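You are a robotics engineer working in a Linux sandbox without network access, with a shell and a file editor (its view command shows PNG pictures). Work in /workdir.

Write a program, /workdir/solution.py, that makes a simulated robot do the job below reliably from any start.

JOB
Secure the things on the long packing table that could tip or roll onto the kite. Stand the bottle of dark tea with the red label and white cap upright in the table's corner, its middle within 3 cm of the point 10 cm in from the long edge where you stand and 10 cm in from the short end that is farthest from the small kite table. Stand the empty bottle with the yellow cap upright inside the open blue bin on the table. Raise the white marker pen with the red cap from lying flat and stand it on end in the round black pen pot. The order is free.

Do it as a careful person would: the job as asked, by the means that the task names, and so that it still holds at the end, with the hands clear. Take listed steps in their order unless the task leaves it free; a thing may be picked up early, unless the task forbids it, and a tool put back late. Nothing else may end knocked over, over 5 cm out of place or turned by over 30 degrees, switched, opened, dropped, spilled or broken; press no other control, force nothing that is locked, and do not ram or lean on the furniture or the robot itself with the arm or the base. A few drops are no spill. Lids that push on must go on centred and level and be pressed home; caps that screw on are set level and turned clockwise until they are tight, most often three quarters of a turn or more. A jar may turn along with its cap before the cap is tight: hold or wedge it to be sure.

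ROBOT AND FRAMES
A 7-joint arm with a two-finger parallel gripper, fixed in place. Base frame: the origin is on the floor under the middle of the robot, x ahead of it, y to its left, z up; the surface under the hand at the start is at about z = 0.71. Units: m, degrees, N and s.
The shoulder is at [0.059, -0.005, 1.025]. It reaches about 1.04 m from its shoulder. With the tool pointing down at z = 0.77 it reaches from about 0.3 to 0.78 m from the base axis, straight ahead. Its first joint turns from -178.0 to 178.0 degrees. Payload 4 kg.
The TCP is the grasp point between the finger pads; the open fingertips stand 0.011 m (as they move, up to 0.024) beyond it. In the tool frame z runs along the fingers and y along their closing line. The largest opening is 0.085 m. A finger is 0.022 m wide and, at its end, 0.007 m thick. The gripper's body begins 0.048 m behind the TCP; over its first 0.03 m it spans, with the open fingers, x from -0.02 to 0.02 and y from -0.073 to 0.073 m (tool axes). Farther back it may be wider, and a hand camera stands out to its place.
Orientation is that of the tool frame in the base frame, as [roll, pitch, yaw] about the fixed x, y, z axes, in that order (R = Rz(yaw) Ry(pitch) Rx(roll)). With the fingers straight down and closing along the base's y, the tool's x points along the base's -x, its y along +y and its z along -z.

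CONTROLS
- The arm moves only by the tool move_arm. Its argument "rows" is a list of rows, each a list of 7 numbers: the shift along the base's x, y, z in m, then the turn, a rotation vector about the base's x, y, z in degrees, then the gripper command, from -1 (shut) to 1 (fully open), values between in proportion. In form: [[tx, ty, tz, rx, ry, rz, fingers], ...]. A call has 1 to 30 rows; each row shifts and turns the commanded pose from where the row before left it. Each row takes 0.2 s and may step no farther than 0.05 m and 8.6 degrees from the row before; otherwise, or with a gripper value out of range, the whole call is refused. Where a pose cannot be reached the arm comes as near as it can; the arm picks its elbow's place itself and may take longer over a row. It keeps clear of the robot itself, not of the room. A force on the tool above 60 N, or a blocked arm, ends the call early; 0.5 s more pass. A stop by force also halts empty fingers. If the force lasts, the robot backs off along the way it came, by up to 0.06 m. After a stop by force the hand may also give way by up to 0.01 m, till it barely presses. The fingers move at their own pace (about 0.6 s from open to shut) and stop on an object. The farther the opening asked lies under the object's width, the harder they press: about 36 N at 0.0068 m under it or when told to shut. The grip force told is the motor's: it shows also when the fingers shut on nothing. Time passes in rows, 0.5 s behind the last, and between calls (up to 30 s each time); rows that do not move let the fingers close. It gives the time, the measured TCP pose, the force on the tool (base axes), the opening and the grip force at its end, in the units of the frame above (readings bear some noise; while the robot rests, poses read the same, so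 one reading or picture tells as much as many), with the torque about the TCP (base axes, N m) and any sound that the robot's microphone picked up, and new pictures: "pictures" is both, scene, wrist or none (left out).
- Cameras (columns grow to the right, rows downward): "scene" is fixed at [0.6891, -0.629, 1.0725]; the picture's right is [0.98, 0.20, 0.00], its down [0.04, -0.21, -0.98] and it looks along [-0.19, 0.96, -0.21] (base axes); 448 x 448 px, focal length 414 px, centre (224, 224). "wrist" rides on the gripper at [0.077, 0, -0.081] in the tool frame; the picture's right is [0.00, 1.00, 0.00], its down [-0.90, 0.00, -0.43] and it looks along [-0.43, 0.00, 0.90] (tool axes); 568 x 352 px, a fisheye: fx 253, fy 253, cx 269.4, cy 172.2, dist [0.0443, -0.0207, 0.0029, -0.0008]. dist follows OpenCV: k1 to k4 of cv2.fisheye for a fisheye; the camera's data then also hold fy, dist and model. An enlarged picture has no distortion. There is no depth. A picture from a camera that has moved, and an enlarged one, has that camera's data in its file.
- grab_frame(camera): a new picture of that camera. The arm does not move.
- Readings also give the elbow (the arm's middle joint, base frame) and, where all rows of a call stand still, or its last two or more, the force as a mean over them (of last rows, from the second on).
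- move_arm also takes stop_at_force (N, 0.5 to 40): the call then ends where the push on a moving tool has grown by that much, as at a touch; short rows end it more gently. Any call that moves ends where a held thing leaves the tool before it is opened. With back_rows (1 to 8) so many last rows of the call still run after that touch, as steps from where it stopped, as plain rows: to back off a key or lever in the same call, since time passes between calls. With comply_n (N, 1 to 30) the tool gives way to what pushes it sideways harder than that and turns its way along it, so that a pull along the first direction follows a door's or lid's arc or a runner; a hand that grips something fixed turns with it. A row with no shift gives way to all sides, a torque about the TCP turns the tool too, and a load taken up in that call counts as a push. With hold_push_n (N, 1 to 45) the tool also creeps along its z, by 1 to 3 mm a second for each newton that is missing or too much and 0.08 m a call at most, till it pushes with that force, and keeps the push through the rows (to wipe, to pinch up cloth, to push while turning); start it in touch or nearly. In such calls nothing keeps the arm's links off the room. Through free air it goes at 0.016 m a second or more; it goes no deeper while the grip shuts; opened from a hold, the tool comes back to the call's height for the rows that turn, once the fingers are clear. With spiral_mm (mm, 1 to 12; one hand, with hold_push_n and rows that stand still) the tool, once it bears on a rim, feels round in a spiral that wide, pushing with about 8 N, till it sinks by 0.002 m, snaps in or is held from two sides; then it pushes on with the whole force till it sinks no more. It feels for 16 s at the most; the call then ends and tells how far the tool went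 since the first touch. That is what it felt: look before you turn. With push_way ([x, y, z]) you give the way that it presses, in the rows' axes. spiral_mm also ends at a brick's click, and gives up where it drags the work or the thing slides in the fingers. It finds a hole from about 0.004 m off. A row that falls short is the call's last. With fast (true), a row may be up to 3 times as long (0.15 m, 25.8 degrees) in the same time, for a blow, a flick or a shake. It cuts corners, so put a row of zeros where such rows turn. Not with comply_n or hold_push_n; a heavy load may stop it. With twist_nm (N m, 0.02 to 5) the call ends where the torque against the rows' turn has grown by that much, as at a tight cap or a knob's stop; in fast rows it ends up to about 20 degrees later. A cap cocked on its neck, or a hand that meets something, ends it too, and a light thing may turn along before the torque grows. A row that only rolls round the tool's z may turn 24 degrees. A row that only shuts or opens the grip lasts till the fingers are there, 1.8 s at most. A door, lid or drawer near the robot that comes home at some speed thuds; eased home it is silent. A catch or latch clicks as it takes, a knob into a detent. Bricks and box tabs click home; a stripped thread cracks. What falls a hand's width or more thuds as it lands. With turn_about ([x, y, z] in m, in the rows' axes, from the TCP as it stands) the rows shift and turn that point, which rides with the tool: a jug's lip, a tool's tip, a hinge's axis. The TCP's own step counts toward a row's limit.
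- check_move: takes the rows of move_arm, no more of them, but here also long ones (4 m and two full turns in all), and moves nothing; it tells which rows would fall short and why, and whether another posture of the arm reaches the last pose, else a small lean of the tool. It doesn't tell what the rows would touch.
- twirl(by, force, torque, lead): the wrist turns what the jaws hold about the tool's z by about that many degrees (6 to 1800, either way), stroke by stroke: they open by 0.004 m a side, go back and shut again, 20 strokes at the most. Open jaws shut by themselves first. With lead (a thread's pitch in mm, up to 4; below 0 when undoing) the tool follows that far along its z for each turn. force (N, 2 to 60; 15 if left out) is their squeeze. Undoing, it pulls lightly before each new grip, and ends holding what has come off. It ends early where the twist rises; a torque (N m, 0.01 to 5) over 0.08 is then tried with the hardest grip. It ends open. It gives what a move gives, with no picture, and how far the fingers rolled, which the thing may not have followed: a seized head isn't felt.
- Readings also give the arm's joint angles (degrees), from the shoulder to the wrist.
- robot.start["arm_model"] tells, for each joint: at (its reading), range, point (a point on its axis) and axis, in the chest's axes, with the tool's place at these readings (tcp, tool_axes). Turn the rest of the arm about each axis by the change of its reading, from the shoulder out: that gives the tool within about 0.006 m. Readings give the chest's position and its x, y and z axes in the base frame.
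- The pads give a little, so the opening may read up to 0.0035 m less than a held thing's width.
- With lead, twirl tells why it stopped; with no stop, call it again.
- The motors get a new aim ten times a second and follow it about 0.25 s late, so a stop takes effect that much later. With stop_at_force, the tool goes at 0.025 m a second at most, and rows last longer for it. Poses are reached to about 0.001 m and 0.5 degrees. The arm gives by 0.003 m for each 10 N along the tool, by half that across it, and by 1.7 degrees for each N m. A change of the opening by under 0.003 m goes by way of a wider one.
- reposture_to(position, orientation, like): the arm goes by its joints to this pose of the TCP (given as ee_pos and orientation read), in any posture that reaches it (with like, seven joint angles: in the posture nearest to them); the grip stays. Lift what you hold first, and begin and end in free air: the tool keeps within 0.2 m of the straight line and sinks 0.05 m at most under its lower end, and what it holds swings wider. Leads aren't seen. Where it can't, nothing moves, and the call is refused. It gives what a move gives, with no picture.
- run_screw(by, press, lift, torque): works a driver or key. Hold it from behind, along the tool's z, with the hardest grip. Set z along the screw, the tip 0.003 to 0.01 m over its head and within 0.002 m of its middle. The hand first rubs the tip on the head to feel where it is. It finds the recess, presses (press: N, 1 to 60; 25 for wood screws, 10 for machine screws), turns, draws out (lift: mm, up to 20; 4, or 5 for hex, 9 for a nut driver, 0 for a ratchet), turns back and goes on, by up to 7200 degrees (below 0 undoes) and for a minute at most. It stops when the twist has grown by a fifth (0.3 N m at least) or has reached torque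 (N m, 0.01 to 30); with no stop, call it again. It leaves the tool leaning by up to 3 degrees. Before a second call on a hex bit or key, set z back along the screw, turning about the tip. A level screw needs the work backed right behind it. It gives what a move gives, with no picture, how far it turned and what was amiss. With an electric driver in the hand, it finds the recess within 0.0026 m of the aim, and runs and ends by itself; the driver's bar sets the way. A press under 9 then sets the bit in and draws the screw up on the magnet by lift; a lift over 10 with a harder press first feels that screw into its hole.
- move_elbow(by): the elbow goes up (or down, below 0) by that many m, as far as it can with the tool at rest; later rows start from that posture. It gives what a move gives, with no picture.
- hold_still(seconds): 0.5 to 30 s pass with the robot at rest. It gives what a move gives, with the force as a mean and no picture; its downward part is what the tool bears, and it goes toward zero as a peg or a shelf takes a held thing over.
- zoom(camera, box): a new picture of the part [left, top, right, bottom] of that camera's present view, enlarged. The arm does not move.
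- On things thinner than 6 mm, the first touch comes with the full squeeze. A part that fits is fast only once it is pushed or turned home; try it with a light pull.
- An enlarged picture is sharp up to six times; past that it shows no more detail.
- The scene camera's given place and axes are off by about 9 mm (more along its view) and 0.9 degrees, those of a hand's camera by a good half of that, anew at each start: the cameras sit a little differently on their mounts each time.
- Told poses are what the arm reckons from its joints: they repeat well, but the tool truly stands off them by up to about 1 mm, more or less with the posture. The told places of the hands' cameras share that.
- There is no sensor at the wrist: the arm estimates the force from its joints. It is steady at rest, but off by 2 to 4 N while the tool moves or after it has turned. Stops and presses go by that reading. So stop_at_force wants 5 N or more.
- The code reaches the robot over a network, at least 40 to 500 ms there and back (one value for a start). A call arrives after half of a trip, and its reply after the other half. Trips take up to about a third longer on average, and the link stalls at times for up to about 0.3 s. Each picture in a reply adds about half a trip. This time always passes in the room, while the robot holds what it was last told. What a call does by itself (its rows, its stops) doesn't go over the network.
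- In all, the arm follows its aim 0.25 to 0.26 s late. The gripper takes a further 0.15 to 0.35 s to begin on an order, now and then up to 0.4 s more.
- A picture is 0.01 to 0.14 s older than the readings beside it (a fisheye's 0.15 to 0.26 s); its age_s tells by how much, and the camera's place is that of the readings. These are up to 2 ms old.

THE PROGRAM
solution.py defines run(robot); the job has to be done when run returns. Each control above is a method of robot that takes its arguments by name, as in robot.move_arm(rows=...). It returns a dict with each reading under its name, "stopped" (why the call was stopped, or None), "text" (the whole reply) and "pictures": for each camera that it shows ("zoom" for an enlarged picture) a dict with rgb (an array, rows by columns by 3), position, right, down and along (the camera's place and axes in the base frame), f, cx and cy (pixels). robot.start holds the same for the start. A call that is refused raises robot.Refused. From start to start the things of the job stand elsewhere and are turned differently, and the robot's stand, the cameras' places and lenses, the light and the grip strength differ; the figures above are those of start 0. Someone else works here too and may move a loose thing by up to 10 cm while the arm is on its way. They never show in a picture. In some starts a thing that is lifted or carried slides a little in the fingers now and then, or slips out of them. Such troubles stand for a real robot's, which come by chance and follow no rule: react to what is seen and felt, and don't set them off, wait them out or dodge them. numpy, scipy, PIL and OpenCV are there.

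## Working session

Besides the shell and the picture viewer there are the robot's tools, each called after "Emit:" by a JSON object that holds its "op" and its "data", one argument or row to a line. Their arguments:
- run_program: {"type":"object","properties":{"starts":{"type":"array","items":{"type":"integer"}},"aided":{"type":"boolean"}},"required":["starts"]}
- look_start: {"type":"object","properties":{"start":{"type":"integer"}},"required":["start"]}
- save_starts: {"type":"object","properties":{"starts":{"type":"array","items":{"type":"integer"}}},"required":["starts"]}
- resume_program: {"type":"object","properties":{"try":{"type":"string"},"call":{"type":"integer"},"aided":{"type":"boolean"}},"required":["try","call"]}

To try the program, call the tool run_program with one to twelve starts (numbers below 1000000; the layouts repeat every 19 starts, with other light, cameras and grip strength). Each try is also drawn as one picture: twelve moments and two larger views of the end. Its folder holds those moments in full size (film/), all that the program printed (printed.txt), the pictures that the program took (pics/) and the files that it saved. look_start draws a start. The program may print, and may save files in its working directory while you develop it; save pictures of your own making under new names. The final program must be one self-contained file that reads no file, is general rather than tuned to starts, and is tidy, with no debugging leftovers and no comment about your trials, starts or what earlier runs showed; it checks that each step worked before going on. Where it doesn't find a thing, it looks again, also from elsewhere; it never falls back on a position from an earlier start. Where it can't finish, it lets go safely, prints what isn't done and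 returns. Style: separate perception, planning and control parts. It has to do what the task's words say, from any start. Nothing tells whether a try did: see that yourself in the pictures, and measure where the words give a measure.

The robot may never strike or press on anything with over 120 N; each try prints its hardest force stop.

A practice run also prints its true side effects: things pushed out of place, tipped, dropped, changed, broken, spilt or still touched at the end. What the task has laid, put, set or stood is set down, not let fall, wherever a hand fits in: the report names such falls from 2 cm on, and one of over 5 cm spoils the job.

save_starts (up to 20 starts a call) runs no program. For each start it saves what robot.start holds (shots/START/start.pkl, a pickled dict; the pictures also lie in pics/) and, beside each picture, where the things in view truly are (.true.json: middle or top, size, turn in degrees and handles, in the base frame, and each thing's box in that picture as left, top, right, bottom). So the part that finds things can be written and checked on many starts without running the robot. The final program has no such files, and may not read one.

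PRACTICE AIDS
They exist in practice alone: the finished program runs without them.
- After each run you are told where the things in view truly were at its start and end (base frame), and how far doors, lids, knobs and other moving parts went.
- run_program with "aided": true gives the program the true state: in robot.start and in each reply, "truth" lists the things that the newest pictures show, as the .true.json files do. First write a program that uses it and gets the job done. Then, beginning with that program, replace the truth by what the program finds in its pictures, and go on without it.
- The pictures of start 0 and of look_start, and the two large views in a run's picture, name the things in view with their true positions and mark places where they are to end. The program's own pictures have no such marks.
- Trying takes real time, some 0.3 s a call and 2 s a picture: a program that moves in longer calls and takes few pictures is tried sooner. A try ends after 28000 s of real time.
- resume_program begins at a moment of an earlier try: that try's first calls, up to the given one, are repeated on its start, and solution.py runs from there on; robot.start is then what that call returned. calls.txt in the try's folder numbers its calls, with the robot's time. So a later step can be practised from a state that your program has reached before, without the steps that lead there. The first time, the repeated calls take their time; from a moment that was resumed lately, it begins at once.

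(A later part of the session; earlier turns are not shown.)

```bash
cd /workdir; ls -R runs/003_start3 | head -60; cut -c1-200 runs/003_start3/printed.txt | head -30; cat runs/003_start3/calls.txt | cut -c1-150; python3 - <<'E'
import pickle,cv2,numpy as np
log=pickle.load(open('runs/003_start3/log.pkl','rb'))
ims=[r['pictures']['wrist']['rgb'] for r in log if 'wrist' in r['pictures']]
z=[r['pictures']['zoom']['rgb'] for r in log if 'zoom' in r['pictures']]
print(log[1]['text'],log[1]['taken'])
m=np.vstack([np.hstack(ims[:3]),np.hstack(ims[3:6]),np.hstack(z+[z[0]*0])])
cv2.imwrite('dev/v.png',m[...,::-1])
E
```

```text
runs/003_start3:
calls.txt
film
film.png
log.pkl
pics
printed.txt
solution.py

runs/003_start3/film:
00_0s.png
01_0s.png
02_8s.png
03_8s.png
04_8s.png
05_13s.png
06_13s.png
07_19s.png
08_19s.png
09_19s.png
10_23s.png
11_23s.png

runs/003_start3/pics:
000_scene.json
000_scene.png
000_wrist.json
000_wrist.png
004_wrist.json
004_wrist.png
007_wrist.json
007_wrist.png
009_wrist.json
009_wrist.png
012_wrist.json
012_wrist.png
013_zoom.json
013_zoom.png
014_zoom.json
014_zoom.png
016_wrist.json
016_wrist.png
[ 2.97546122e+01  8.96849167e+00  0.00000000e+00  6.65786242e+01
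 -6.96854393e-02  8.94588478e+01  2.43932097e-01]
time: 7.8
ee_pos: [0.4498, 0.2251, 1.2202]
orientation: [179.9, -14.9, 30.2]
force: [-2.8, -3.4, 1.3]
ft_torque: [0.19, -0.3, 0.29]
gripper_width: 0.085
grip_force: 0.1
joint angles: [31.1, 9.0, 1.7, 66.5, -0.4, 89.6, 0.6]
elbow: [0.1189, 0.0302, 1.4401]
chest position: [-0.0001, -0.0, 1.0249]
chest axes: [[1.0, 0.0, 0.0], [0.0, 1.0, 0.0], [0.0, 0.0, 1.0]]
10.3 None [-0.0001  0.0009  0.0001] [13.0, 7.4, 10.2, 70.9, -2.4, 79.7, 31.7] [-1.1, -3.0, 0.6]
dict_keys(['stopped', 'text', 'taken', 'truth', 'pictures']) None None
13.2 None [ 0.0003 -0.002  -0.0003] [28.6, 3.8, -1.1, 67.7, 0.2, 90.9, 0.4] [-2.1, -3.4, 1.2]
dict_keys(['stopped', 'text', 'taken', 'truth', 'pictures']) None None
15.5 None [0.0002 0.0008 0.0002] [46.8, 30.1, 3.8, 48.8, -1.9, 86.0, -59.2] [-2.7, -3.0, 0.9]
dict_keys(['stopped', 'text', 'taken', 'truth', 'pictures']) None None
18.5 None [-0.0004  0.0001 -0.0003] [62.0, 19.1, -13.3, 56.2, 4.9, 97.1, -23.0] [-2.1, -3.1, -0.3]
dict_keys(['stopped', 'text', 'taken', 'truth', 'pictures']) None None
2.0712814331054688 1.41 times; it has an f, cx and cy of its own {'position': array([0.2699, 0.4985, 1.2896]), 'right': array([ 0.7682, -0.6383, -0.0501]), 'down': array([-0.5962, -0.7416,  0.3077]), 
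5.48 times; it has an f, cx and cy of its own {'position': array([0.2699, 0.4985, 1.2896]), 'right': array([ 0.7681, -0.6384, -0.0502]), 'down': array([-0.5963, -0.7415,  0.3077]), 'along': array([-0.
22.5 None [-0.0006 -0.0004  0.0006] [30.8, 26.7, -17.0, 60.0, 8.6, 84.3, 54.4] [-1.1, -2.9, -0.1]
dict_keys(['stopped', 'text', 'taken', 'truth', 'pictures']) None None
{'stopped': None, 'text': 'would fall short: row 1 (row 1: joint 4 at its end (1 is at the shoulder); short by 0.351 m and 0.0 degrees; no clear posture reaches the last pose from here)', 'would fall 
1 7.8 s reposture_to
2 10.3 s move_arm
3 10.5 s grab_frame
4 13.2 s move_arm
5 13.5 s grab_frame
6 15.5 s move_arm
7 15.8 s grab_frame
8 18.5 s move_arm
9 18.8 s grab_frame
10 19.1 s zoom
11 19.4 s zoom
12 22.5 s move_arm
13 22.7 s grab_frame
14 23.1 s check_move
taken 
```

View /workdir/dev/v.png

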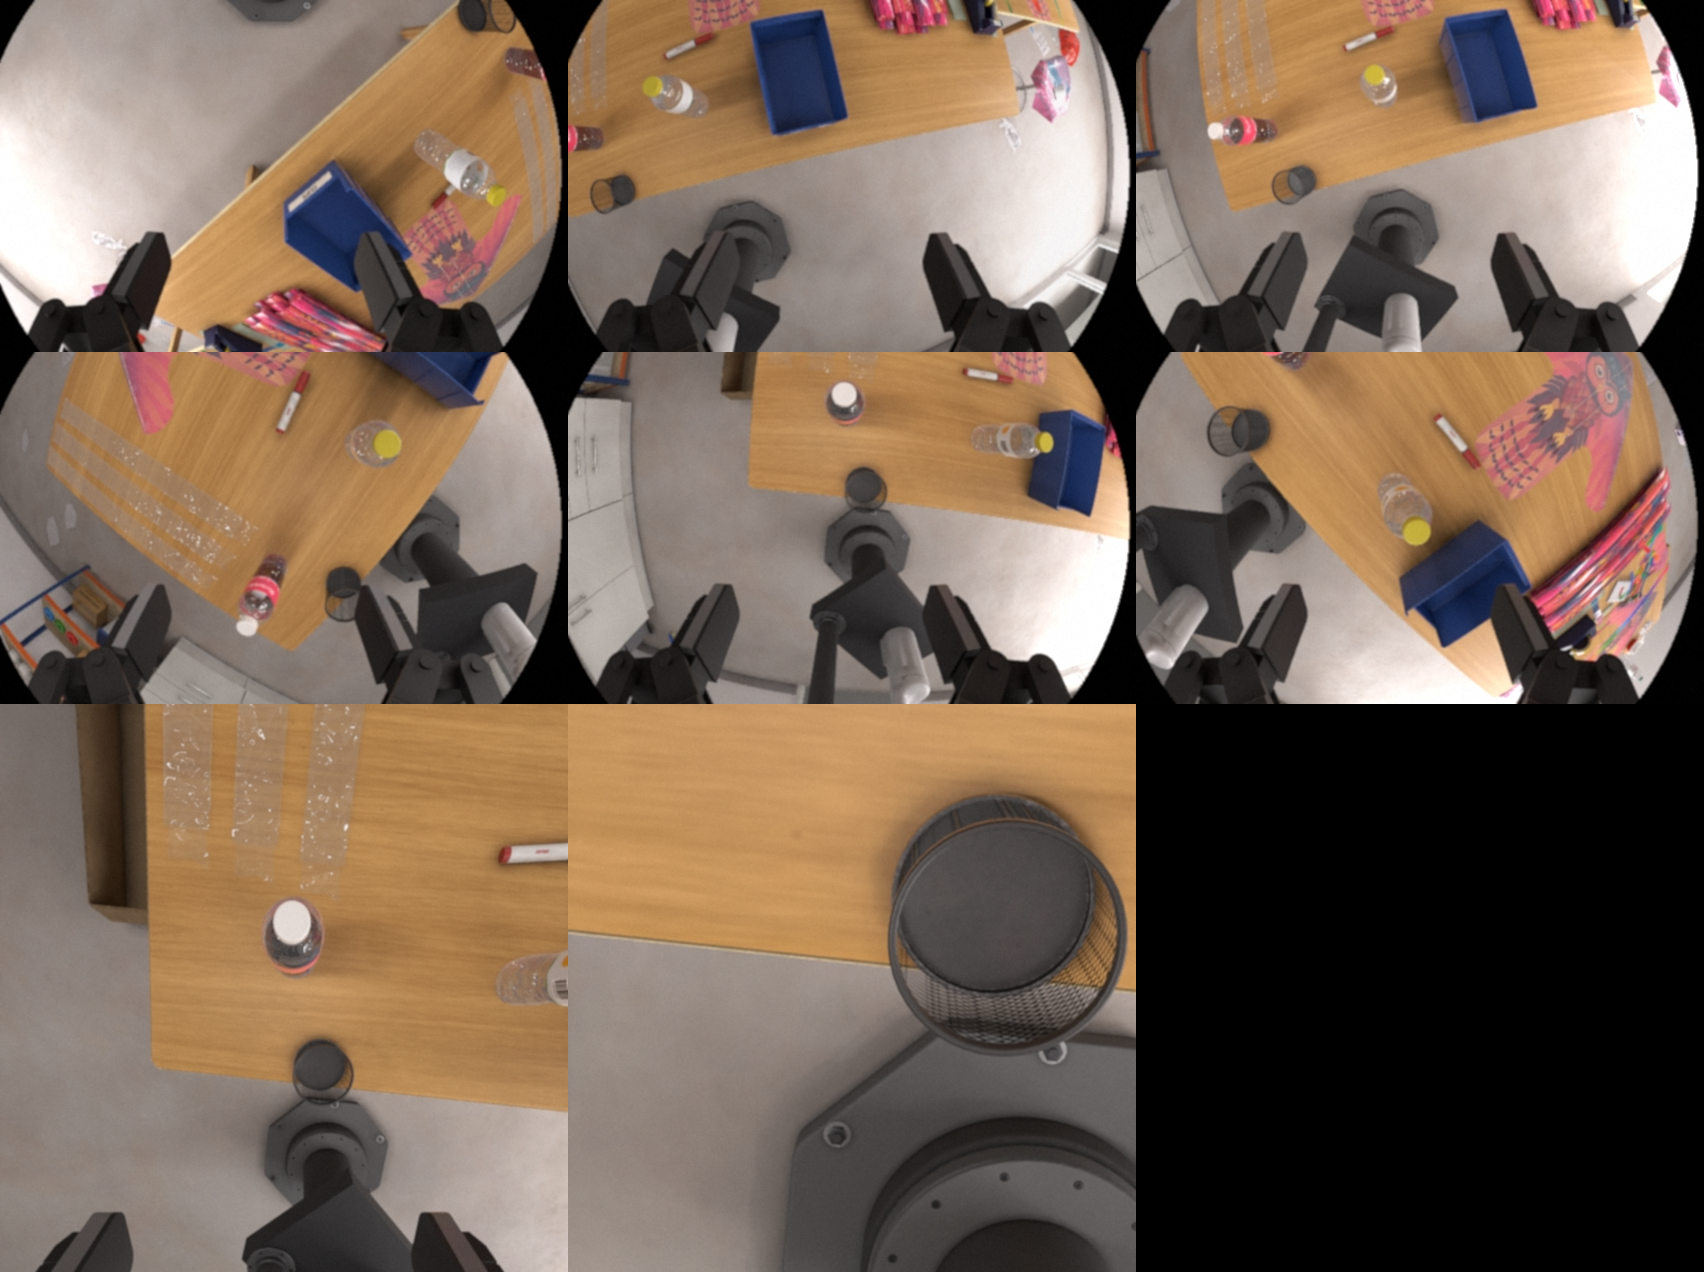

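```bash
cd /workdir/dev; cat > p0_head.py <<'E'
"""Secure the tea bottle, the empty bottle and the marker pen on the packing table."""
import itertools
from dataclasses import dataclass, replace

import cv2
import numpy as np
from scipy import ndimage, optimize
from scipy.spatial import cKDTree
from scipy.spatial.transform import Rotation

UP = np.array([0.0, 0.0, 1.0])

# Sizes of the things (m).
BOTTLE_HEIGHT, BOTTLE_RADIUS = 0.229, 0.032
CAP_HEIGHT, CAP_RADIUS = 0.014, 0.0155
PEN_LENGTH, PEN_RADIUS = 0.135, 0.009
POT_HEIGHT, POT_RADIUS, POT_FLOOR = 0.098, 0.040, 0.007
BIN_LENGTH, BIN_WIDTH, BIN_HEIGHT, BIN_FLOOR = 0.235, 0.150, 0.125, 0.004
CORNER_INSET = 0.10

# Outlines of the round things: (distance from the foot, radius).
BOTTLE_OUTLINE = ((0.0, BOTTLE_RADIUS), (0.175, BOTTLE_RADIUS), (0.21, CAP_RADIUS), (BOTTLE_HEIGHT, CAP_RADIUS))
OUTLINES = {
    "tea": BOTTLE_OUTLINE,
    "empty": BOTTLE_OUTLINE,
    "pen": ((0.0, PEN_RADIUS), (PEN_LENGTH, PEN_RADIUS)),
    "pot": ((0.0, POT_RADIUS), (POT_HEIGHT, POT_RADIUS)),
}

# The robot (m).
SHOULDER = np.array([0.06, 0.0, 1.025])
UPPER_ARM, FOREARM, WRIST_TO_TCP = 0.4208, 0.3143, 0.3095
FULL_OPENING = 0.085
CAMERA_IN_TOOL = np.array([0.077, 0.0, -0.081])
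NOMINAL_TABLE_Z = 0.71


# ======================================================================================
# Geometry
# ======================================================================================

def wrap(degrees):
    return (degrees + 180.0) % 360.0 - 180.0


def unit(v):
    return v / np.linalg.norm(v, axis=-1, keepdims=True)


def level(degrees):
    """Level unit vector(s) with the given bearing."""
    a = np.radians(degrees)
    return np.stack([np.cos(a), np.sin(a), np.zeros_like(a)], axis=-1)


def bearing(v):
    return float(np.degrees(np.arctan2(v[1], v[0])))


def azimuth(point):
    """Bearing of a point as seen from the shoulder."""
    return bearing(point[:2] - SHOULDER[:2])


def apart(a, b):
    """Level distance between two points."""
    return float(np.linalg.norm(a[:2] - b[:2]))


def at_height(point, z):
    return np.array([point[0], point[1], z])


def angle_between(a, b):
    return float(np.degrees(np.arccos(np.clip(unit(a) @ unit(b), -1.0, 1.0))))


@dataclass(frozen=True)
class Pose:
    """A tool pose. With no lean and roll the fingers point down and the camera's side faces
    `heading`; `lean` swings the fingers toward the heading, `roll` turns the tool about it."""
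    at: np.ndarray
    heading: float
    lean: float = 0.0
    roll: float = 0.0

    @staticmethod
    def of_reading(reading):
        turn = Rotation.from_euler("xyz", reading["orientation"], degrees=True)
        heading, roll, pitch = (turn * Rotation.from_euler("x", np.pi)).as_euler("ZXY", degrees=True)
        return Pose(np.array(reading["ee_pos"], float), heading, -pitch, roll)

    @property
    def axes(self):
        turn = Rotation.from_euler("ZXY", [self.heading, self.roll, -self.lean], degrees=True)
        return turn.as_matrix() * [1.0, -1.0, -1.0]

    @property
    def twist(self):
        """Heading relative to the arm; the last joint has its stop where this is 180 degrees."""
        return wrap(self.heading - azimuth(self.at))

    def shifted(self, by):
        return replace(self, at=self.at + by)


@dataclass(frozen=True)
class Thing:
    """A thing's place: the middle of its foot and its axis (for the bin, its long side)."""
    kind: str
    foot: np.ndarray
    axis: np.ndarray

    @property
    def length(self):
        return OUTLINES[self.kind][-1][0]

    @property
    def head(self):
        return self.foot + self.length * self.axis

    @property
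    def middle(self):
        return self.foot + UP * BIN_HEIGHT / 2 if self.kind == "bin" else (self.foot + self.head) / 2

    @property
    def upright(self):
        return self.axis[2] > 0.98

    def surface(self):
        """Points on the thing's walls, about a centimetre apart."""
        if self.kind == "bin":
            along, across = np.linspace(-0.5, 0.5, 21), np.linspace(-0.5, 0.5, 14)
            ring = np.array([(a, s) for a in along for s in (-0.5, 0.5)] + [(s, a) for a in across for s in (-0.5, 0.5)])
            ring = ring * [BIN_LENGTH, BIN_WIDTH] @ [self.axis, np.cross(UP, self.axis)]
            return np.concatenate([self.foot + ring + z * UP for z in np.linspace(0, BIN_HEIGHT, 7)])
        steps = np.linspace(0, self.length, int(self.length / 0.014) + 2)
        radii = np.interp(steps, *np.transpose(OUTLINES[self.kind]))
        return np.concatenate([circle(self.foot + s * self.axis, self.axis, r, 16) for s, r in zip(steps, radii)])


def circle(centre, normal, radius, count):
    u = unit(np.cross(normal, UP if abs(normal[2]) < 0.9 else [0.0, -1.0, 0.0]))
    a = np.linspace(0, 2 * np.pi, count, endpoint=False)[:, None]
    return centre + radius * (np.cos(a) * u + np.sin(a) * np.cross(normal, u))


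@dataclass(frozen=True)
class Table:
    """The table top: the corner of the job, the way along the near edge and the way inward."""
    corner: np.ndarray
    along: np.ndarray
    inward: np.ndarray

    @property
    def z(self):
        return float(self.corner[2])

    @property
    def corner_spot(self):
        return self.corner + CORNER_INSET * (self.along + self.inward)

    def margin(self, points):
        """How far points lie inside the two edges that meet at the corner."""
        offset = points - self.corner
        return np.minimum(offset @ self.along, offset @ self.inward)

E
cat > p2_plan.py <<'E'

# ======================================================================================
# Planning
# ======================================================================================

def fingertip_reach(opening):
    """How far the fingertips stand beyond the TCP; the linkage pushes them out as they shut."""
    return float(np.sqrt(0.0571 ** 2 - (opening / 2 - 0.0053) ** 2)) - 0.0323


def posture(pose):
    """Approximate joint angles, elbow and wrist of the elbow-up posture; None if out of reach."""
    axes = pose.axes
    wrist = pose.at - WRIST_TO_TCP * axes[:, 2]
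    span = np.linalg.norm(wrist - SHOULDER)
    if not 0.28 < span < UPPER_ARM + FOREARM - 0.005 or apart(wrist, SHOULDER) < 0.17:
        return None
    outward = level(azimuth(wrist))
    sideways = np.cross(UP, outward)
    bend = np.arccos((span ** 2 - UPPER_ARM ** 2 - FOREARM ** 2) / (2 * UPPER_ARM * FOREARM))
    pitch = np.arccos((wrist - SHOULDER)[2] / span) - np.arctan2(FOREARM * np.sin(bend), UPPER_ARM + FOREARM * np.cos(bend))
    elbow = SHOULDER + UPPER_ARM * (np.sin(pitch) * outward + np.cos(pitch) * UP)
    forearm = unit(wrist - elbow)
    hinge = np.cross(forearm, axes[:, 2])
    joints = [azimuth(wrist), np.degrees(pitch), 0.0, np.degrees(bend),
              np.degrees(np.arctan2(np.cross(hinge, sideways) @ forearm, hinge @ sideways)),
              angle_between(forearm, axes[:, 2]),
              np.degrees(np.arctan2(hinge @ axes[:, 0], -hinge @ axes[:, 1]))]
    return np.array(joints), elbow, wrist


def strain(pose):
    """0 for a comfortable pose, growing toward the joints' ends, infinite beyond them."""
    found = posture(pose)
    if found is None:
        return np.inf
    q = np.abs(found[0])
    room = np.array([q[3] - 12, 140 - q[3], 150 - q[4], q[5] - 12, 113 - q[5], 165 - q[6]])
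    return np.inf if room.min() < 0 else float(np.sum(np.clip(1 - room / 25, 0, None) ** 2))


def hand_boxes(opening):
    """Boxes (middles, half sizes) that enclose the hand, in the tool frame."""
    tip, side = fingertip_reach(opening), opening / 2
    knuckle = 0.055 + 0.018 * opening / FULL_OPENING
    spans = np.array([
        [(-0.011, 0.011), (-side - 0.012, side + 0.012), (tip - 0.04, tip)],
        [(-0.02, 0.02), (-side - 0.03, side + 0.03), (-0.05, tip - 0.038)],
        [(-0.02, 0.02), (-knuckle, knuckle), (-0.10, -0.045)],
        [(-0.045, 0.045), (-0.045, 0.045), (-0.26, -0.078)],
        [(-0.062, 0.0), (-0.03, 0.03), (-0.135, -0.078)],
        [(0.0, 0.102), (-0.018, 0.018), (-0.125, -0.073)],
        [(0.0, 0.085), (-0.048, 0.048), (-0.175, -0.135)]])
    return spans.mean(axis=2), np.diff(spans, axis=2)[..., 0] / 2


def distance_to_segment(points, a, b):
    share = np.clip((points - a) @ (b - a) / ((b - a) @ (b - a)), 0, 1)
    return np.linalg.norm(points - a - share[:, None] * (b - a), axis=1)


class Space:
    """Clearances between the arm and the table with the given things on it."""
    CORNERS = np.array(list(itertools.product((-1, 1), repeat=3)))

    def __init__(self, table_z, things):
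        self.table_z = table_z
        self.points = np.concatenate([t.surface() for t in things] + [np.zeros((1, 3))])

    def clearance(self, pose, opening=FULL_OPENING, load=None):
        """Least gap of hand, forearm and load (a Thing in the tool frame). Fingers may near the table."""
        found = posture(pose)
        if found is None:
            return -1.0
        _, elbow, wrist = found
        axes = pose.axes
        middles, halves = hand_boxes(opening)
        local = (self.points - pose.at) @ axes
        outside = np.clip(np.abs(local[:, None] - middles) - halves, 0, None)
        corners = middles[2:, None] + halves[2:, None] * self.CORNERS
        gaps = [np.sqrt((outside ** 2).sum(axis=2).min()),
                distance_to_segment(self.points, elbow, wrist).min() - 0.07,
                (corners @ axes[2]).min() + pose.at[2] - self.table_z,
                wrist[2] - 0.07 - self.table_z]
        if load is not None:
            gaps.append(distance_to_segment(local, load.foot, load.head).min() - OUTLINES[load.kind][0][1])
        return float(min(gaps))


def blend(a, b, share, arc=False):
    """The pose part of the way from a to b, on a straight line or an arc round the shoulder."""
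    def mix(u, v):
        return u + share * (v - u)
    at = mix(a.at, b.at)
    if arc:
        reach = mix(apart(a.at, SHOULDER), apart(b.at, SHOULDER))
        at = at_height(SHOULDER + reach * level(mix(azimuth(a.at), azimuth(b.at))), at[2])
    return Pose(at, azimuth(at) + mix(a.twist, b.twist), mix(a.lean, b.lean), mix(a.roll, b.roll))


def arcs(poses):
    """Closely spaced poses along arcs through the given ones, without the first."""
    path = []
    for a, b in zip(poses, poses[1:]):
        turn = max(abs(a.twist - b.twist), abs(a.lean - b.lean))
        count = int(max(np.linalg.norm(a.at - b.at) / 0.025, turn / 8)) + 1
        path += [blend(a, b, (i + 1) / count, arc=True) for i in range(count)]
    return path


def raised(pose, z):
    """The pose taken up to a height and drawn in as far as the arm's reach demands."""
    high = replace(pose, at=at_height(pose.at, max(z, pose.at[2])))
    options = [high.shifted(-back * level(azimuth(pose.at))) for back in np.arange(0, 0.25, 0.015)]
    return next((p for p in options if strain(p) < 0.6), min(options, key=strain))


def plan_transit(space, start, goal, opening=FULL_OPENING, load=None):
    """A path through free air: direct where that is clear, else over the top of everything."""
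    top = space.table_z + BOTTLE_HEIGHT + 0.08 + (0.0 if load is None else 0.8 * load.length)
    over_start, over_goal = raised(start, top), raised(goal, top)
    halfway = blend(over_start, over_goal, 0.5, arc=True)
    easy = Pose(at_height(SHOULDER + 0.48 * level(azimuth(halfway.at)), top + 0.03), halfway.heading)
    wanted = min(0.05, *(space.clearance(p, opening, load) - 0.004 for p in (start, goal)))
    best, best_gap = None, 0.004
    for vias in ([], [over_start], [over_goal], [over_start, over_goal], [over_start, easy, over_goal], [easy]):
        path = arcs([start, *vias, goal])
        if any(np.isinf(strain(p)) for p in path[2:]):
            continue
        gap = min(space.clearance(p, opening, load) for p in path)
        if gap >= wanted:
            return path
        if gap > best_gap:
            best, best_gap = path, gap
    return best


def crowding(gap):
    """Cost of passing things at the given gap."""
    return np.inf if gap < 0.005 else 4 * max(0.0, 1 - gap / 0.045) ** 2


def plan_view(space, target, distance, near, avoid=()):
    """A pose from which the camera sees the target from above, clear of the fingers."""
    options = []
    for twist, lean, extra in itertools.product(range(-120, 121, 30), range(-10, 51, 10), (0.0, 0.06, 0.12)):
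        pose = Pose(target, azimuth(target) + twist, lean)
        sight = pose.axes @ unit(np.array([-0.25, 0.0, 1.0]))
        pose = pose.shifted(-(distance + extra) * sight - pose.axes @ CAMERA_IN_TOOL)
        cost = strain(pose) + (angle_between(sight, -UP) / 20) ** 2 + abs(pose.twist - near.twist) / 200 + 8 * extra
        cost += sum(5 * max(0.0, 1 - angle_between(sight, other) / 25) for other in avoid)
        options.append((cost, pose))
    options.sort(key=lambda option: option[0])
    return next((p for cost, p in options if np.isfinite(cost) and space.clearance(p) > 0.04), None)


@dataclass(frozen=True)
class Grasp:
    """Where to shut the fingers, where to wait just short of that, and the opening on the way in."""
    pose: Pose
    ready: Pose
    opening: float


def plan_cap_grasp(space, bottle, spot, lift):
    """Hold an upright bottle by its cap, in a way that also serves at the spot where it goes."""
    opening, best = 0.07, (np.inf, None)
    for twist, lean in itertools.product(range(-90, 91, 15), range(0, 56, 5)):
        pose = Pose(bottle.head - UP * CAP_HEIGHT / 2, azimuth(bottle.foot) + twist, lean)
        pose = pose.shifted(-0.006 * pose.axes[:, 2])
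        ready = pose.shifted(-0.06 * pose.axes[:, 2])
        down = Pose(spot + UP * (pose.at - bottle.foot)[2], azimuth(spot) + twist, lean)
        cost = abs(twist) / 90 + lean / 40
        cost += max(strain(p) for p in (pose, ready, pose.shifted(lift * UP), down, down.shifted(lift * UP)))
        if cost < best[0]:
            cost += crowding(min(space.clearance(p, opening) for p in (pose, ready, down)))
            best = min(best, (cost, Grasp(pose, ready, opening)), key=lambda option: option[0])
    return best[1]


def in_tool(thing, pose):
    return Thing(thing.kind, (thing.foot - pose.at) @ pose.axes, thing.axis @ pose.axes)


def in_room(load, pose):
    return Thing(load.kind, pose.at + pose.axes @ load.foot, pose.axes @ load.axis)


def standing_pose(load, spot, heading):
    """The tool pose with the given heading in which the load stands upright on the spot."""
    x, y, z = load.axis
    pose = Pose(spot, heading, np.degrees(np.arctan2(x, -z)), -np.degrees(np.arcsin(y)))
    return pose.shifted(-pose.axes @ load.foot)


def plan_stand(space, load, spot, lift, opening, twist):
    """(cost, pose) of the best way to lower the load upright on the spot and to draw back."""
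    best = (np.inf, None)
    for turn in range(-165, 166, 15):
        pose = standing_pose(load, spot, azimuth(spot) + turn)
        poses = (pose, pose.shifted(lift / 2 * UP), pose.shifted(lift * UP), pose.shifted(-0.06 * pose.axes[:, 2]))
        cost = max(strain(p) for p in poses) + abs(pose.twist - twist) / 300
        if cost < best[0]:
            cost += crowding(min(space.clearance(p, opening) for p in poses))
            best = min(best, (cost, pose), key=lambda option: option[0])
    return best


def plan_pen_grasp(space, space_at_pot, pen, spot):
    """Hold the lying pen near one end with the hand aslant, so that it can be turned upright."""
    opening, best = 0.042, (np.inf, None, None)
    turned = Thing("pen", pen.head, -pen.axis)
    for way, lean in itertools.product((1, -1), range(0, 51, 10)):
        stand_cost = None
        for held, roll in itertools.product((pen, turned), (0, -5, 5, -10, 10, -15, 15, -20, 20)):
            pose = Pose(held.head - 0.019 * held.axis, bearing(-way * held.axis), way * lean, roll)
            axes = pose.axes
            tip = np.array([-0.011 * way * min(1.0, lean / 40), 0.0, fingertip_reach(2 * PEN_RADIUS)])
            pose = pose.shifted(-axes @ tip)
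            drop = abs(axes[2, 0]) * (0.011 - abs(tip[0])) + abs(axes[2, 1]) * (PEN_RADIUS + 0.007)
            sink = PEN_RADIUS - 0.0015 - drop
            plunge = Pose(pose.at, pose.heading, 0.0, roll).axes[:, 2]
            pose = pose.shifted(plunge * sink / -plunge[2])
            ready = pose.shifted(-0.045 * plunge)
            cost = max(strain(pose), strain(ready)) + (roll / 10) ** 2 + abs(lean - 40) / 40
            cost += 0.5 * (way < 0) + 0.1 * (held is turned)
            if cost >= best[0]:
                continue
            cost += crowding(min(space.clearance(p, opening) for p in (pose, ready)) + 0.01)
            if stand_cost is None:
                stand_cost = plan_stand(space_at_pot, in_tool(held, pose), spot, POT_HEIGHT + 0.03, opening, 0.0)[0]
            if cost + stand_cost < best[0]:
                best = (cost + stand_cost, Grasp(pose, ready, opening if abs(roll) < 8 else 0.032), held)
    return best[1:]


def plan_carry(space, table, start, goal):
    """Places for a bottle's foot from start to goal: above the table, round things or else over them."""
    tops = cKDTree(space.points[:, :2])
    reach = BOTTLE_RADIUS + 0.025
    direct = goal - start
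    side = np.cross(UP, level(bearing(direct)))
    vias = [start + share * direct + offset * side for share in (0.15, 0.5, 0.85) for offset in np.arange(-0.24, 0.25, 0.03)]
    best = (np.inf, None)
    for via in vias:
        legs = [np.linspace(a, b, int(apart(a, b) / 0.01) + 2) for a, b in ((start, via), (via, goal))]
        line = np.concatenate([legs[0], legs[1][1:]])
        near = tops.query_ball_point(line[:, :2], reach)
        line[:, 2] = [space.points[i, 2].max(initial=table.z) + 0.025 for i in near]
        steps = np.r_[0, np.linalg.norm(np.diff(line[:, :2], axis=0), axis=1)]
        gone = np.cumsum(steps)
        line[:, 2] = np.minimum(np.maximum.accumulate(line[:, 2]), np.maximum.accumulate(line[::-1, 2])[::-1])
        line[:, 2] = (line[:, 2] - 3 * np.clip(np.abs(gone[:, None] - gone) - 0.01, 0, None)).max(axis=1)
        radius = np.linalg.norm(line[:, :2] - SHOULDER[:2], axis=1)
        risk = 1 + 25 * (line[:, 2] - table.z) + 200 * np.clip(0.07 - table.margin(line), 0, None)
        risk += 40 * np.clip(reach + 0.03 - tops.query(line[:, :2])[0], 0, None)
        risk += 1000 * np.clip(radius - max(radius[0], radius[-1], 0.6), 0, None)
        best = min(best, (float(risk @ steps), line), key=lambda option: option[0])
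    return best[1]

E
cat > p3_ctrl.py <<'E'

# ======================================================================================
# Control
# ======================================================================================

class Setback(Exception):
    """A step did not work out; the job goes on from a new look at the table."""


class Arm:
    """Moves the tool along paths and works the fingers."""
    ROW_TIME, MAX_ROWS = 0.2, 30

    def __init__(self, robot):
        self.robot = robot
        self.reading = robot.start
        self.fingers = 1.0

    @property
    def pose(self):
        return Pose.of_reading(self.reading)

    @property
    def opening(self):
        return self.reading["gripper_width"]

    def follow(self, path, speed=0.2, turn_speed=36.0, **stops):
        """Go through the poses, easing in and out. Returns why the arm stopped early, or None."""
        poses = [self.pose, *path]
        turns = Rotation.from_matrix([p.axes for p in poses])
        shifts = np.linalg.norm(np.diff([p.at for p in poses], axis=0), axis=1)
        swings = np.degrees((turns[1:] * turns[:-1].inv()).magnitude())
        clock = np.r_[0, np.cumsum(np.maximum(shifts / speed, swings / turn_speed) + 1e-6)]
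        calls = int(clock[-1] / (self.ROW_TIME * (self.MAX_ROWS - 3))) + 1
        count = int(clock[-1] / calls / self.ROW_TIME) + 3
        pace = np.minimum(np.minimum(np.arange(1, count + 1), np.arange(count, 0, -1)), 3)
        for call in range(calls):
            marks = np.interp((call + np.cumsum(pace) / pace.sum()) * clock[-1] / calls, clock, np.arange(len(poses)))
            legs = np.minimum(marks.astype(int), len(poses) - 2)
            aims = [self.pose] + [blend(poses[i], poses[i + 1], mark - i) for i, mark in zip(legs, marks)]
            self.reading = self.robot.move_arm(rows=[self._row(a, b) for a, b in zip(aims, aims[1:])], **stops)
            if self.reading["stopped"]:
                return self.reading["stopped"]
        return None

    def _row(self, a, b):
        turn = Rotation.from_matrix(b.axes @ a.axes.T).as_rotvec(degrees=True)
        return [*(b.at - a.at).tolist(), *turn.tolist(), self.fingers]

    def travel(self, path, **how):
        """Follow a path that has to be gone to its end."""
        if path is None:
            raise Setback("no clear way for the arm")
        stopped = self.follow(path, **how)
        if stopped:
            raise Setback(f"the move ended early ({stopped})")
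        if np.linalg.norm(self.pose.at - path[-1].at) > 0.012:
            raise Setback("the arm fell short of its aim")

    def set_opening(self, opening):
        self.fingers = float(np.clip(2 * opening / FULL_OPENING - 1, -1, 1))
        self.reading = self.robot.move_arm(rows=[[0.0] * 6 + [self.fingers]] * 3)

    def rest(self, seconds=0.5):
        self.reading = self.robot.hold_still(seconds=seconds)

    def reposture(self, pose):
        """Go by the joints into the elbow-up posture that the plans assume."""
        orientation = Rotation.from_matrix(pose.axes).as_euler("xyz", degrees=True)
        self.reading = self.robot.reposture_to(position=pose.at.tolist(), orientation=orientation.tolist(),
                                               like=posture(pose)[0].tolist())

E
cat > x_aided.py <<'E'

def job(robot):
    arm=Arm(robot); W={}; TZ=0.71
    def look(tag, target=None, size=0.1):
        robot.tag=tag
        arm.reading=r=robot.move_arm(rows=[[0.0]*6+[arm.fingers]],pictures='wrist')
        bs=[t for t in r['truth'] if t['name']=='empty bottle']
        old=dict(W)
        for i,t in enumerate(bs):
            c=np.array(t['centre'])
            if len(bs)==2: k=('tea','empty')[i]
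            elif 'tea' in W: k=min(('tea','empty'),key=lambda k:apart(W[k].foot,c))
            else: continue
            W[k]=Thing(k,at_height(c,t['foot_top_z'][0]),UP if t['tilt']<20 else level(t['yaw']))
        for t in r['truth']:
            if t['name']=='marker pen': a=level(t['yaw']); W['pen']=Thing('pen',np.array(t['centre'])-a*PEN_LENGTH/2,a)
            if t['name']=='pen pot': W['pot']=Thing('pot',at_height(t['centre'],TZ),UP)
            if 'bin' in t['name']: W['bin']=Thing('bin',at_height(t.get('centre',t.get('top')),TZ),level(t['yaw']+90))
            if t['name']=='packing table front':
                a,b=level(-45.),level(45.); T[:]=[Table(np.array(t['top'])-.75*a-.13*b,a,b)]
        print(tag,'t',r['time'],'w',r['gripper_width'],'F',r['force'],[(t['name'][:6],t['centre'],t['tilt']) for t in r['truth'] if t.get('tilt')], [(k,np.round(W[k].foot-old[k].foot,3).tolist()) for k in old if np.linalg.norm(W[k].foot-old[k].foot)>.003])
        if target is not None:
            if isinstance(target,str): target=W[target].head if target in('tea','empty') else W[target].middle
            c=r['pictures']['wrist']; d=target-c['position']; v=np.array([d@c['right'],d@c['down'],d@c['along']])
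            th=np.arctan2(np.hypot(*v[:2]),v[2]); uv=v[:2]/np.hypot(*v[:2])*th*253+[c['cx'],c['cy']]; h=min(130,253*size/np.linalg.norm(d))
            robot.zoom(camera='wrist',box=[int(max(0,uv[0]-h)),int(max(0,uv[1]-h)),int(min(568,uv[0]+h)),int(min(352,uv[1]+h))])
    T=[]
    def space(*skip): return Space(TZ,[t for k,t in W.items() if k not in skip])
    def P(az,r,z,tw,lean): return Pose(at_height(SHOULDER+r*level(float(az)),z),az+tw,lean)
    arm.reposture(P(35,.47,1.25,0,25)); look('s0',np.array([.65,.45,TZ]),.25)
    for i,p in enumerate([P(8,.56,1.2,55,25),P(42,.62,1.14,110,-5),P(70,.52,1.2,-55,18)]):
        arm.travel(arcs([arm.pose,p])); look(f's{i+1}',np.array([.6,.42,TZ]),.25)
    table=T[0]
    def view(tag,target,d,size):
        p=plan_view(space(),target,d,arm.pose); arm.travel(plan_transit(space(),arm.pose,p)); look(tag,target,size)
    for k in ('empty','tea'):
      for attempt in range(3):
        try:
            if k=='empty': view('v_bin',W['bin'].middle,.4,.2)
            else: view('v_corner',table.corner_spot,.45,.2)
            if not W[k].upright: view('lying_'+k,W[k].middle,.35,.16); break
            spot=lambda: W['bin'].foot+BIN_FLOOR*UP if k=='empty' else table.corner_spot
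            view('v_'+k,W[k].head,.22,.06)
            for _ in range(3):
                b=W[k]; g=plan_cap_grasp(space(k),b,spot(),.16)
                arm.fingers=2*g.opening/FULL_OPENING-1
                arm.travel(plan_transit(space(),arm.pose,g.ready,g.opening)); look('r_'+k,k,.04)
                if apart(b.foot,W[k].foot)<.003: break
            print('grasp',g.pose)
            arm.travel([g.pose],speed=.06); arm.set_opening(0); look('g_'+k)
            load=in_tool(W[k],arm.pose); tw=arm.pose.twist
            arm.travel([arm.pose.shifted(.025*UP)],speed=.06); look('l_'+k,k,.05)
            line=plan_carry(space(k),table,at_height(W[k].foot,TZ),spot())
            arm.travel([standing_pose(load,p,azimuth(p)+tw) for p in line],speed=.12); W[k]=in_room(load,arm.pose); look('c_'+k,k,.05)
            down=standing_pose(load,spot(),azimuth(spot())+tw)
            arm.travel([down.shifted(.02*UP)],speed=.1)
            print('touch',arm.follow([down.shifted(-.005*UP)],speed=.015,stop_at_force=6),arm.pose.at-down.at,arm.reading['force']); look('d_'+k)
            arm.set_opening(g.opening)
            arm.travel([arm.pose.shifted(-.06*arm.pose.axes[:,2])],speed=.08); look('o_'+k,k,.04)
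            break
        except Setback as e:
            print('SETBACK',k,e,arm.reading['text']); look('x_'+k); arm.set_opening(.085); arm.follow([raised(arm.pose,1.15)]); look('x2_'+k)
    for attempt in range(3):
        try:
            view('v_pot',W['pot'].head,.28,.09)
            view('v_pen',W['pen'].middle,.3,.1)
            for _ in range(3):
                b=W['pen']; g,held=plan_pen_grasp(space('pen'),space('pen','pot'),b,W['pot'].foot+POT_FLOOR*UP)
                arm.fingers=2*g.opening/FULL_OPENING-1
                arm.travel(plan_transit(space('pen'),arm.pose,g.ready,g.opening)); look('r_pen','pen',.09)
                if apart(b.foot,W['pen'].foot)<.003: break
            print('grasp',g.pose,posture(g.pose)[0].round())
            arm.travel([g.pose],speed=.03,stop_at_force=8); print(arm.reading['joint angles'],arm.pose,arm.reading['force']); arm.set_opening(0); look('g_pen')
            load=in_tool(held,arm.pose)
            arm.travel([g.ready],speed=.06); look('l_pen',in_room(load,arm.pose).middle,.09)
            c,down=plan_stand(space('pen','pot'),load,W['pot'].foot+POT_FLOOR*UP,POT_HEIGHT+.03,g.opening,arm.pose.twist)
            print('stand',c,down,posture(down)[0].round())
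            arm.travel(plan_transit(space('pen'),arm.pose,down.shifted((POT_HEIGHT+.02)*UP),.02,load),speed=.15); look('c_pen','pot',.1)
            down=standing_pose(load,W['pot'].foot+POT_FLOOR*UP,down.heading)
            arm.travel([down.shifted((POT_HEIGHT+.02)*UP),down.shifted(.025*UP)],speed=.06)
            print('touch',arm.follow([down.shifted(-.008*UP)],speed=.015,stop_at_force=5),arm.pose.at-down.at,arm.reading['force'],arm.reading['joint angles']); look('d_pen')
            arm.set_opening(g.opening)
            arm.travel([arm.pose.shifted(-.06*arm.pose.axes[:,2])],speed=.06); look('o_pen','pot',.1)
            del W['pen']; arm.fingers=1.
            view('e_pot',W['pot'].head,.28,.09)
            break
        except Setback as e:
            print('SETBACK pen',e,arm.reading['text']); look('x_pen'); arm.set_opening(.085); arm.follow([raised(arm.pose,1.15)]); look('x2_pen')
    arm.travel(plan_transit(space('pen'),arm.pose,P(60,.5,1.2,-30,18))); look('e0')
    arm.travel(plan_transit(space('pen'),arm.pose,P(20,.5,1.22,20,25))); look('e1')
E
cat > x_log.py <<'E'


class _Logged:
    def __init__(s, robot):
        s._r=robot; s.start=robot.start; s.Refused=robot.Refused; s.tag=''; s.log=[('start','start',{},robot.start)]
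    def __getattr__(s,name):
        f=getattr(s._r,name)
        def call(**kw):
            r=f(**kw); s.log.append((s.tag,name,kw,r))
            extra={k:v for k,v in r.items() if k not in ('stopped','text','time','ee_pos','orientation','force','ft_torque','gripper_width','grip_force','joint angles','elbow','chest position','chest axes','pictures','truth','taken') and 'mean' not in k}
            if name=='move_arm' and (r['stopped'] or extra): print('   [call',len(s.log)-1,'t',r.get('time'),r['stopped'],extra,r['ee_pos'],r['gripper_width'],']')
            return r
        return call

def run(robot, _job=globals().get('job') or globals().get('run')):
    import pickle
    np.set_printoptions(precision=4,suppress=True,linewidth=200)
    L=_Logged(robot)
    import io,contextlib,traceback
    buf=io.StringIO()
    try:
        with contextlib.redirect_stdout(buf): _job(L)
    except Exception:
        buf.write(traceback.format_exc()); print(traceback.format_exc()[-400:])
    finally:
        pickle.dump(L.log,open('log.pkl','wb')); open('out.txt','w').write(buf.getvalue())
E
cat p0_head.py p2_plan.py p3_ctrl.py x_aided.py x_log.py > ../solution.py
cat > t_plan.py <<'E'
import sys,json,time; sys.path.insert(0,'/workdir')
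from solution import *
np.set_printoptions(precision=3,suppress=True,linewidth=200)
def P(az,r,z,tw,lean): return Pose(at_height(SHOULDER+r*level(float(az)),z),az+tw,lean)
for p in [P(35,.47,1.25,0,25),P(8,.56,1.2,55,25),P(42,.62,1.14,110,-5),P(70,.52,1.2,-55,18)]: print(posture(p) and posture(p)[0],strain(p))
for i in range(19):
    W={}
    for c in ('wrist','scene'):
        th=json.load(open(f'/workdir/shots/{i}/pics/000_{c}.true.json'))['things']
        bs=[t for t in th if t['name']=='empty bottle']
        if len(bs)==2:
            for k,t in zip(('tea','empty'),bs): W[k]=Thing(k,at_height(t['centre'],.71),UP)
        for t in th:
            if t['name']=='marker pen': a=level(t['yaw']); W['pen']=Thing('pen',np.array(t['centre'])-a*PEN_LENGTH/2,a)
            if t['name']=='pen pot': W['pot']=Thing('pot',at_height(t['centre'],.71),UP)
    def space(*skip): return Space(.71,[t for k,t in W.items() if k not in skip+('tea','empty')])
    t=time.time()
    g,held=plan_pen_grasp(space('pen'),space('pen','pot'),W['pen'],W['pot'].foot+POT_FLOOR*UP)
    load=in_tool(held,g.pose)
    c,down=plan_stand(space('pen','pot'),load,W['pot'].foot+POT_FLOOR*UP,POT_HEIGHT+.03,g.opening,g.pose.twist)
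    path=plan_transit(space('pen'),g.ready,down.shifted((POT_HEIGHT+.02)*UP),.02,load)
    print(i,g.pose.at,round(g.pose.twist),g.pose.lean,g.pose.roll,posture(g.pose)[0].round(),round(c,2),round(down.twist),round(down.lean),posture(down)[0].round(),path and len(path),in_room(load,down).axis,round(time.time()-t,2))
E
python3 t_plan.py
```

```text
[35.     5.043  0.    69.014  0.    80.943 -0.   ] 0.0
[ -4.458  27.325   0.     47.616 -23.051  94.532  63.468] 0.06826347717945946
None inf
[ 79.561  23.649   0.     50.87   16.337  97.234 -61.314] 0.13643328049645304
0 [0.537 0.485 0.739] 93 40 -5 [ 29.  79.   0.  36. -40.  79. 124.] 0.03 103 -50 [96. 53.  0. 85. 54. 68. 44.] 28 [-0.  0.  1.] 0.15
1 [0.713 0.396 0.741] 92 20 -10 [ 23.  81.   0.  20. -22.  74. 107.] 0.04 103 -70 [96. 65.  0. 81. 64. 83. 32.] 31 [-0. -0.  1.] 0.1
2 [0.506 0.339 0.737] 56 40 0 [ 17.  56.   0. 100. -75.  40. 142.] 0.11 87 -50 [ 83.  48.   0. 100.  43.  71.  28.] 26 [-0.  0.  1.] 0.17
3 [0.596 0.466 0.737] -78 40 0 [  57.   79.    0.   37.   42.   73. -110.] 0.03 -88 -50 [ 36.  51.   0.  93. -44.  73. -32.] 27 [ 0. -0.  1.] 0.17
4 [0.544 0.395 0.737] 28 40 0 [  27.   55.    0.  104. -114.   27.  149.] 0.25 103 -50 [87. 60.  0. 69. 53. 72. 54.] 27 [-0.  0.  1.] 0.15
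5 [0.538 0.316 0.739] 37 40 5 [ 16.  54.   0. 106. -95.  34. 141.] 0.15 72 -50 [85. 50.  0. 94. 34. 78. 25.] 28 [0. 0. 1.] 0.17
6 [0.557 0.333 0.737] -44 40 0 [  51.   56.    0.  100.   88.   34. -141.] 0.2 -103 -50 [ 37.  56.   0.  80. -54.  69. -48.] 25 [-0.  0.  1.] 0.16
7 [0.491 0.434 0.737] -100 40 0 [  62.   75.    0.   46.   35.   82. -129.] 0.01 -103 -50 [ 48.  59.   0.  70. -53.  72. -53.] 25 [ 0. -0.  1.] 0.19
8 [0.659 0.379 0.74 ] 91 30 -5 [ 20.  77.   0.  34. -32.  75. 115.] 0.04 103 -60 [ 97.  54.   0. 100.  59.  72.  26.] 30 [ 0. -0.  1.] 0.14
9 [0.585 0.424 0.737] -85 40 0 [  56.   77.    0.   41.   40.   76. -117.] 0.01 -88 -50 [ 18.  52.   0.  89. -44.  75. -35.] 24 [ 0. -0.  1.] 0.18
10 [0.55  0.492 0.737] -87 40 0 [  61.   82.    0.   27.   39.   83. -113.] 0.03 -88 -50 [ 26.  60.   0.  68. -45.  82. -46.] 27 [ 0. -0.  1.] 0.14
11 [0.563 0.347 0.737] 60 40 0 [ 16.  60.   0.  86. -63.  45. 129.] 0.09 87 -50 [83. 49.  0. 98. 44. 72. 30.] 27 [-0.  0.  1.] 0.17
12 [0.507 0.399 0.737] 60 40 0 [ 23.  59.   0.  89. -64.  45. 132.] 0.14 88 -50 [90. 62.  0. 63. 45. 83. 49.] 27 [-0.  0.  1.] 0.17
13 [0.526 0.486 0.738] 139 10 0 [ 43.  77.   0.  27.  -6.  84. 143.] 0.2 118 -80 [100.  66.   0. 104.  79.  82.  10.] 28 [0. 0. 1.] 0.24
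14 [0.49  0.615 0.741] -93 20 10 [  64.   78.    0.   28.   23.   70. -111.] 0.03 -103 -70 [  9.  64.   0.  84. -64.  82. -30.] 27 [0. 0. 1.] 0.1
15 [0.537 0.4   0.738] -11 10 0 [ 41.  55.   0.  79.   4.  36. -15.] 0.49 -118 -80 [ 15.  67.   0.  97. -81.  82. -16.] 22 [0. 0. 1.] 0.16
16 [0.559 0.376 0.738] 5 10 0 [37. 56.  0. 79. -2. 36.  7.] 0.51 118 -80 [85. 68.  0. 89. 83. 82. 22.] 40 [ 0. -0.  1.] 0.13
17 [0.609 0.387 0.738] 110 20 0 [ 27.  78.   0.  27. -18.  85. 121.] 0.02 103 -70 [86. 65.  0. 82. 64. 83. 32.] 28 [0. 0. 1.] 0.21
18 [0.535 0.495 0.739] -92 40 5 [  63.   80.    0.   34.   40.   80. -123.] 0.02 -88 -50 [ 35.  58.   0.  74. -45.  80. -43.] 24 [ 0. -0.  1.] 0.16
```

```bash
cd /workdir/dev; sed -i 's/P(42,.62,1.14,110,-5)/P(36,.6,1.1,100,5)/' x_aided.py t_plan.py; cat p0_head.py p2_plan.py p3_ctrl.py x_aided.py x_log.py > ../solution.py; python3 t_plan.py | head -4
```

```text
[35.     5.043  0.    69.014  0.    80.943 -0.   ] 0.0
[ -4.458  27.325   0.     47.616 -23.051  94.532  63.468] 0.06826347717945946
[ 33.485  46.503   0.     26.156  -5.143 108.358 100.938] 0.8512406814091528
[ 79.561  23.649   0.     50.87   16.337  97.234 -61.314] 0.13643328049645304
```

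Emit:
{"op": "run_program", "data": {
  "starts": [0,1,2],
  "aided": true
}}

```text
start 0: the program ran to its end; ended at 175 s after 123 calls; force stops 0; side effects: none; picture: runs/004_start0/film.png
truly, at the start (base frame, m): empty bottle middle [0.479, 0.263, 0.823], turned 132.0 degrees; packing table front top [0.643, 0.135, 0.71], turned -45.0 degrees; empty bottle middle [0.474, 0.392, 0.823], turned 153.0 degrees; marker pen middle [0.497, 0.524, 0.719], turned 138.0 degrees; pen pot middle [0.259, 0.514, 0.759], turned 162.0 degrees; lid middle [0.479, 0.263, 0.932], turned 132.0 degrees; lid middle [0.474, 0.392, 0.932], turned 153.0 degrees; bin marked CLIPS middle [0.704, 0.136, 0.772], turned 179.0 degrees
truly, at the end (base frame, m): empty bottle middle [0.164, 0.576, 0.823], turned 180.0 degrees; empty bottle middle [0.703, 0.135, 0.827], turned 121.0 degrees; marker pen middle [0.505, 0.511, 0.719], turned 138.0 degrees; pen pot middle [0.259, 0.514, 0.759], turned 162.0 degrees; lid middle [0.703, 0.135, 0.936], turned 121.0 degrees

start 1: the program ran to its end; ended at 174 s after 94 calls; force stops 0; side effects: none; picture: runs/004_start1/film.png
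truly, at the start (base frame, m): empty bottle middle [0.483, 0.404, 0.823], turned -54.0 degrees; packing table front top [0.714, 0.135, 0.71], turned -45.0 degrees; empty bottle middle [0.601, 0.147, 0.823], turned 112.0 degrees; marker pen middle [0.688, 0.442, 0.719], turned 123.0 degrees; pen pot middle [0.31, 0.489, 0.759], turned -123.0 degrees; lid middle [0.601, 0.147, 0.932], turned 112.0 degrees; lid middle [0.483, 0.404, 0.932], turned -54.0 degrees
truly, at the end (base frame, m): empty bottle middle [0.233, 0.573, 0.823], turned -25.0 degrees; packing table front top [0.714, 0.135, 0.71], turned -45.0 degrees; empty bottle middle [0.819, 0.219, 0.827], turned 114.0 degrees; parts bin top [0.816, 0.22, 0.714], turned -133.0 degrees; marker pen middle [0.307, 0.495, 0.781], turned 136.0 degrees; pen pot middle [0.31, 0.489, 0.759], turned -123.0 degrees; lid middle [0.819, 0.219, 0.936], turned 114.0 degrees

start 2: the program ran to its end; ended at 192 s after 95 calls; force stops 0; side effects: none; picture: runs/004_start2/film.png
truly, at the start (base frame, m): empty bottle middle [0.221, 0.366, 0.823], turned -114.0 degrees; packing table front top [0.643, 0.064, 0.71], turned -45.0 degrees; empty bottle middle [0.414, 0.179, 0.823], turned -75.0 degrees; parts bin top [0.776, -0.027, 0.714], turned -143.0 degrees; marker pen middle [0.503, 0.395, 0.719], turned -87.0 degrees; pen pot middle [0.319, 0.313, 0.759], turned -158.0 degrees; lid middle [0.414, 0.179, 0.932], turned -75.0 degrees; lid middle [0.221, 0.366, 0.932], turned -114.0 degrees
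truly, at the end (base frame, m): empty bottle middle [0.162, 0.502, 0.823], turned -102.0 degrees; packing table front top [0.643, 0.064, 0.71], turned -45.0 degrees; empty bottle middle [0.778, -0.027, 0.827], turned -104.0 degrees; parts bin top [0.776, -0.027, 0.714], turned -143.0 degrees; marker pen middle [0.319, 0.312, 0.781], turned -8.0 degrees; pen pot middle [0.32, 0.313, 0.759], turned -158.0 degrees; lid middle [0.778, -0.027, 0.936], turned -104.0 degrees
```

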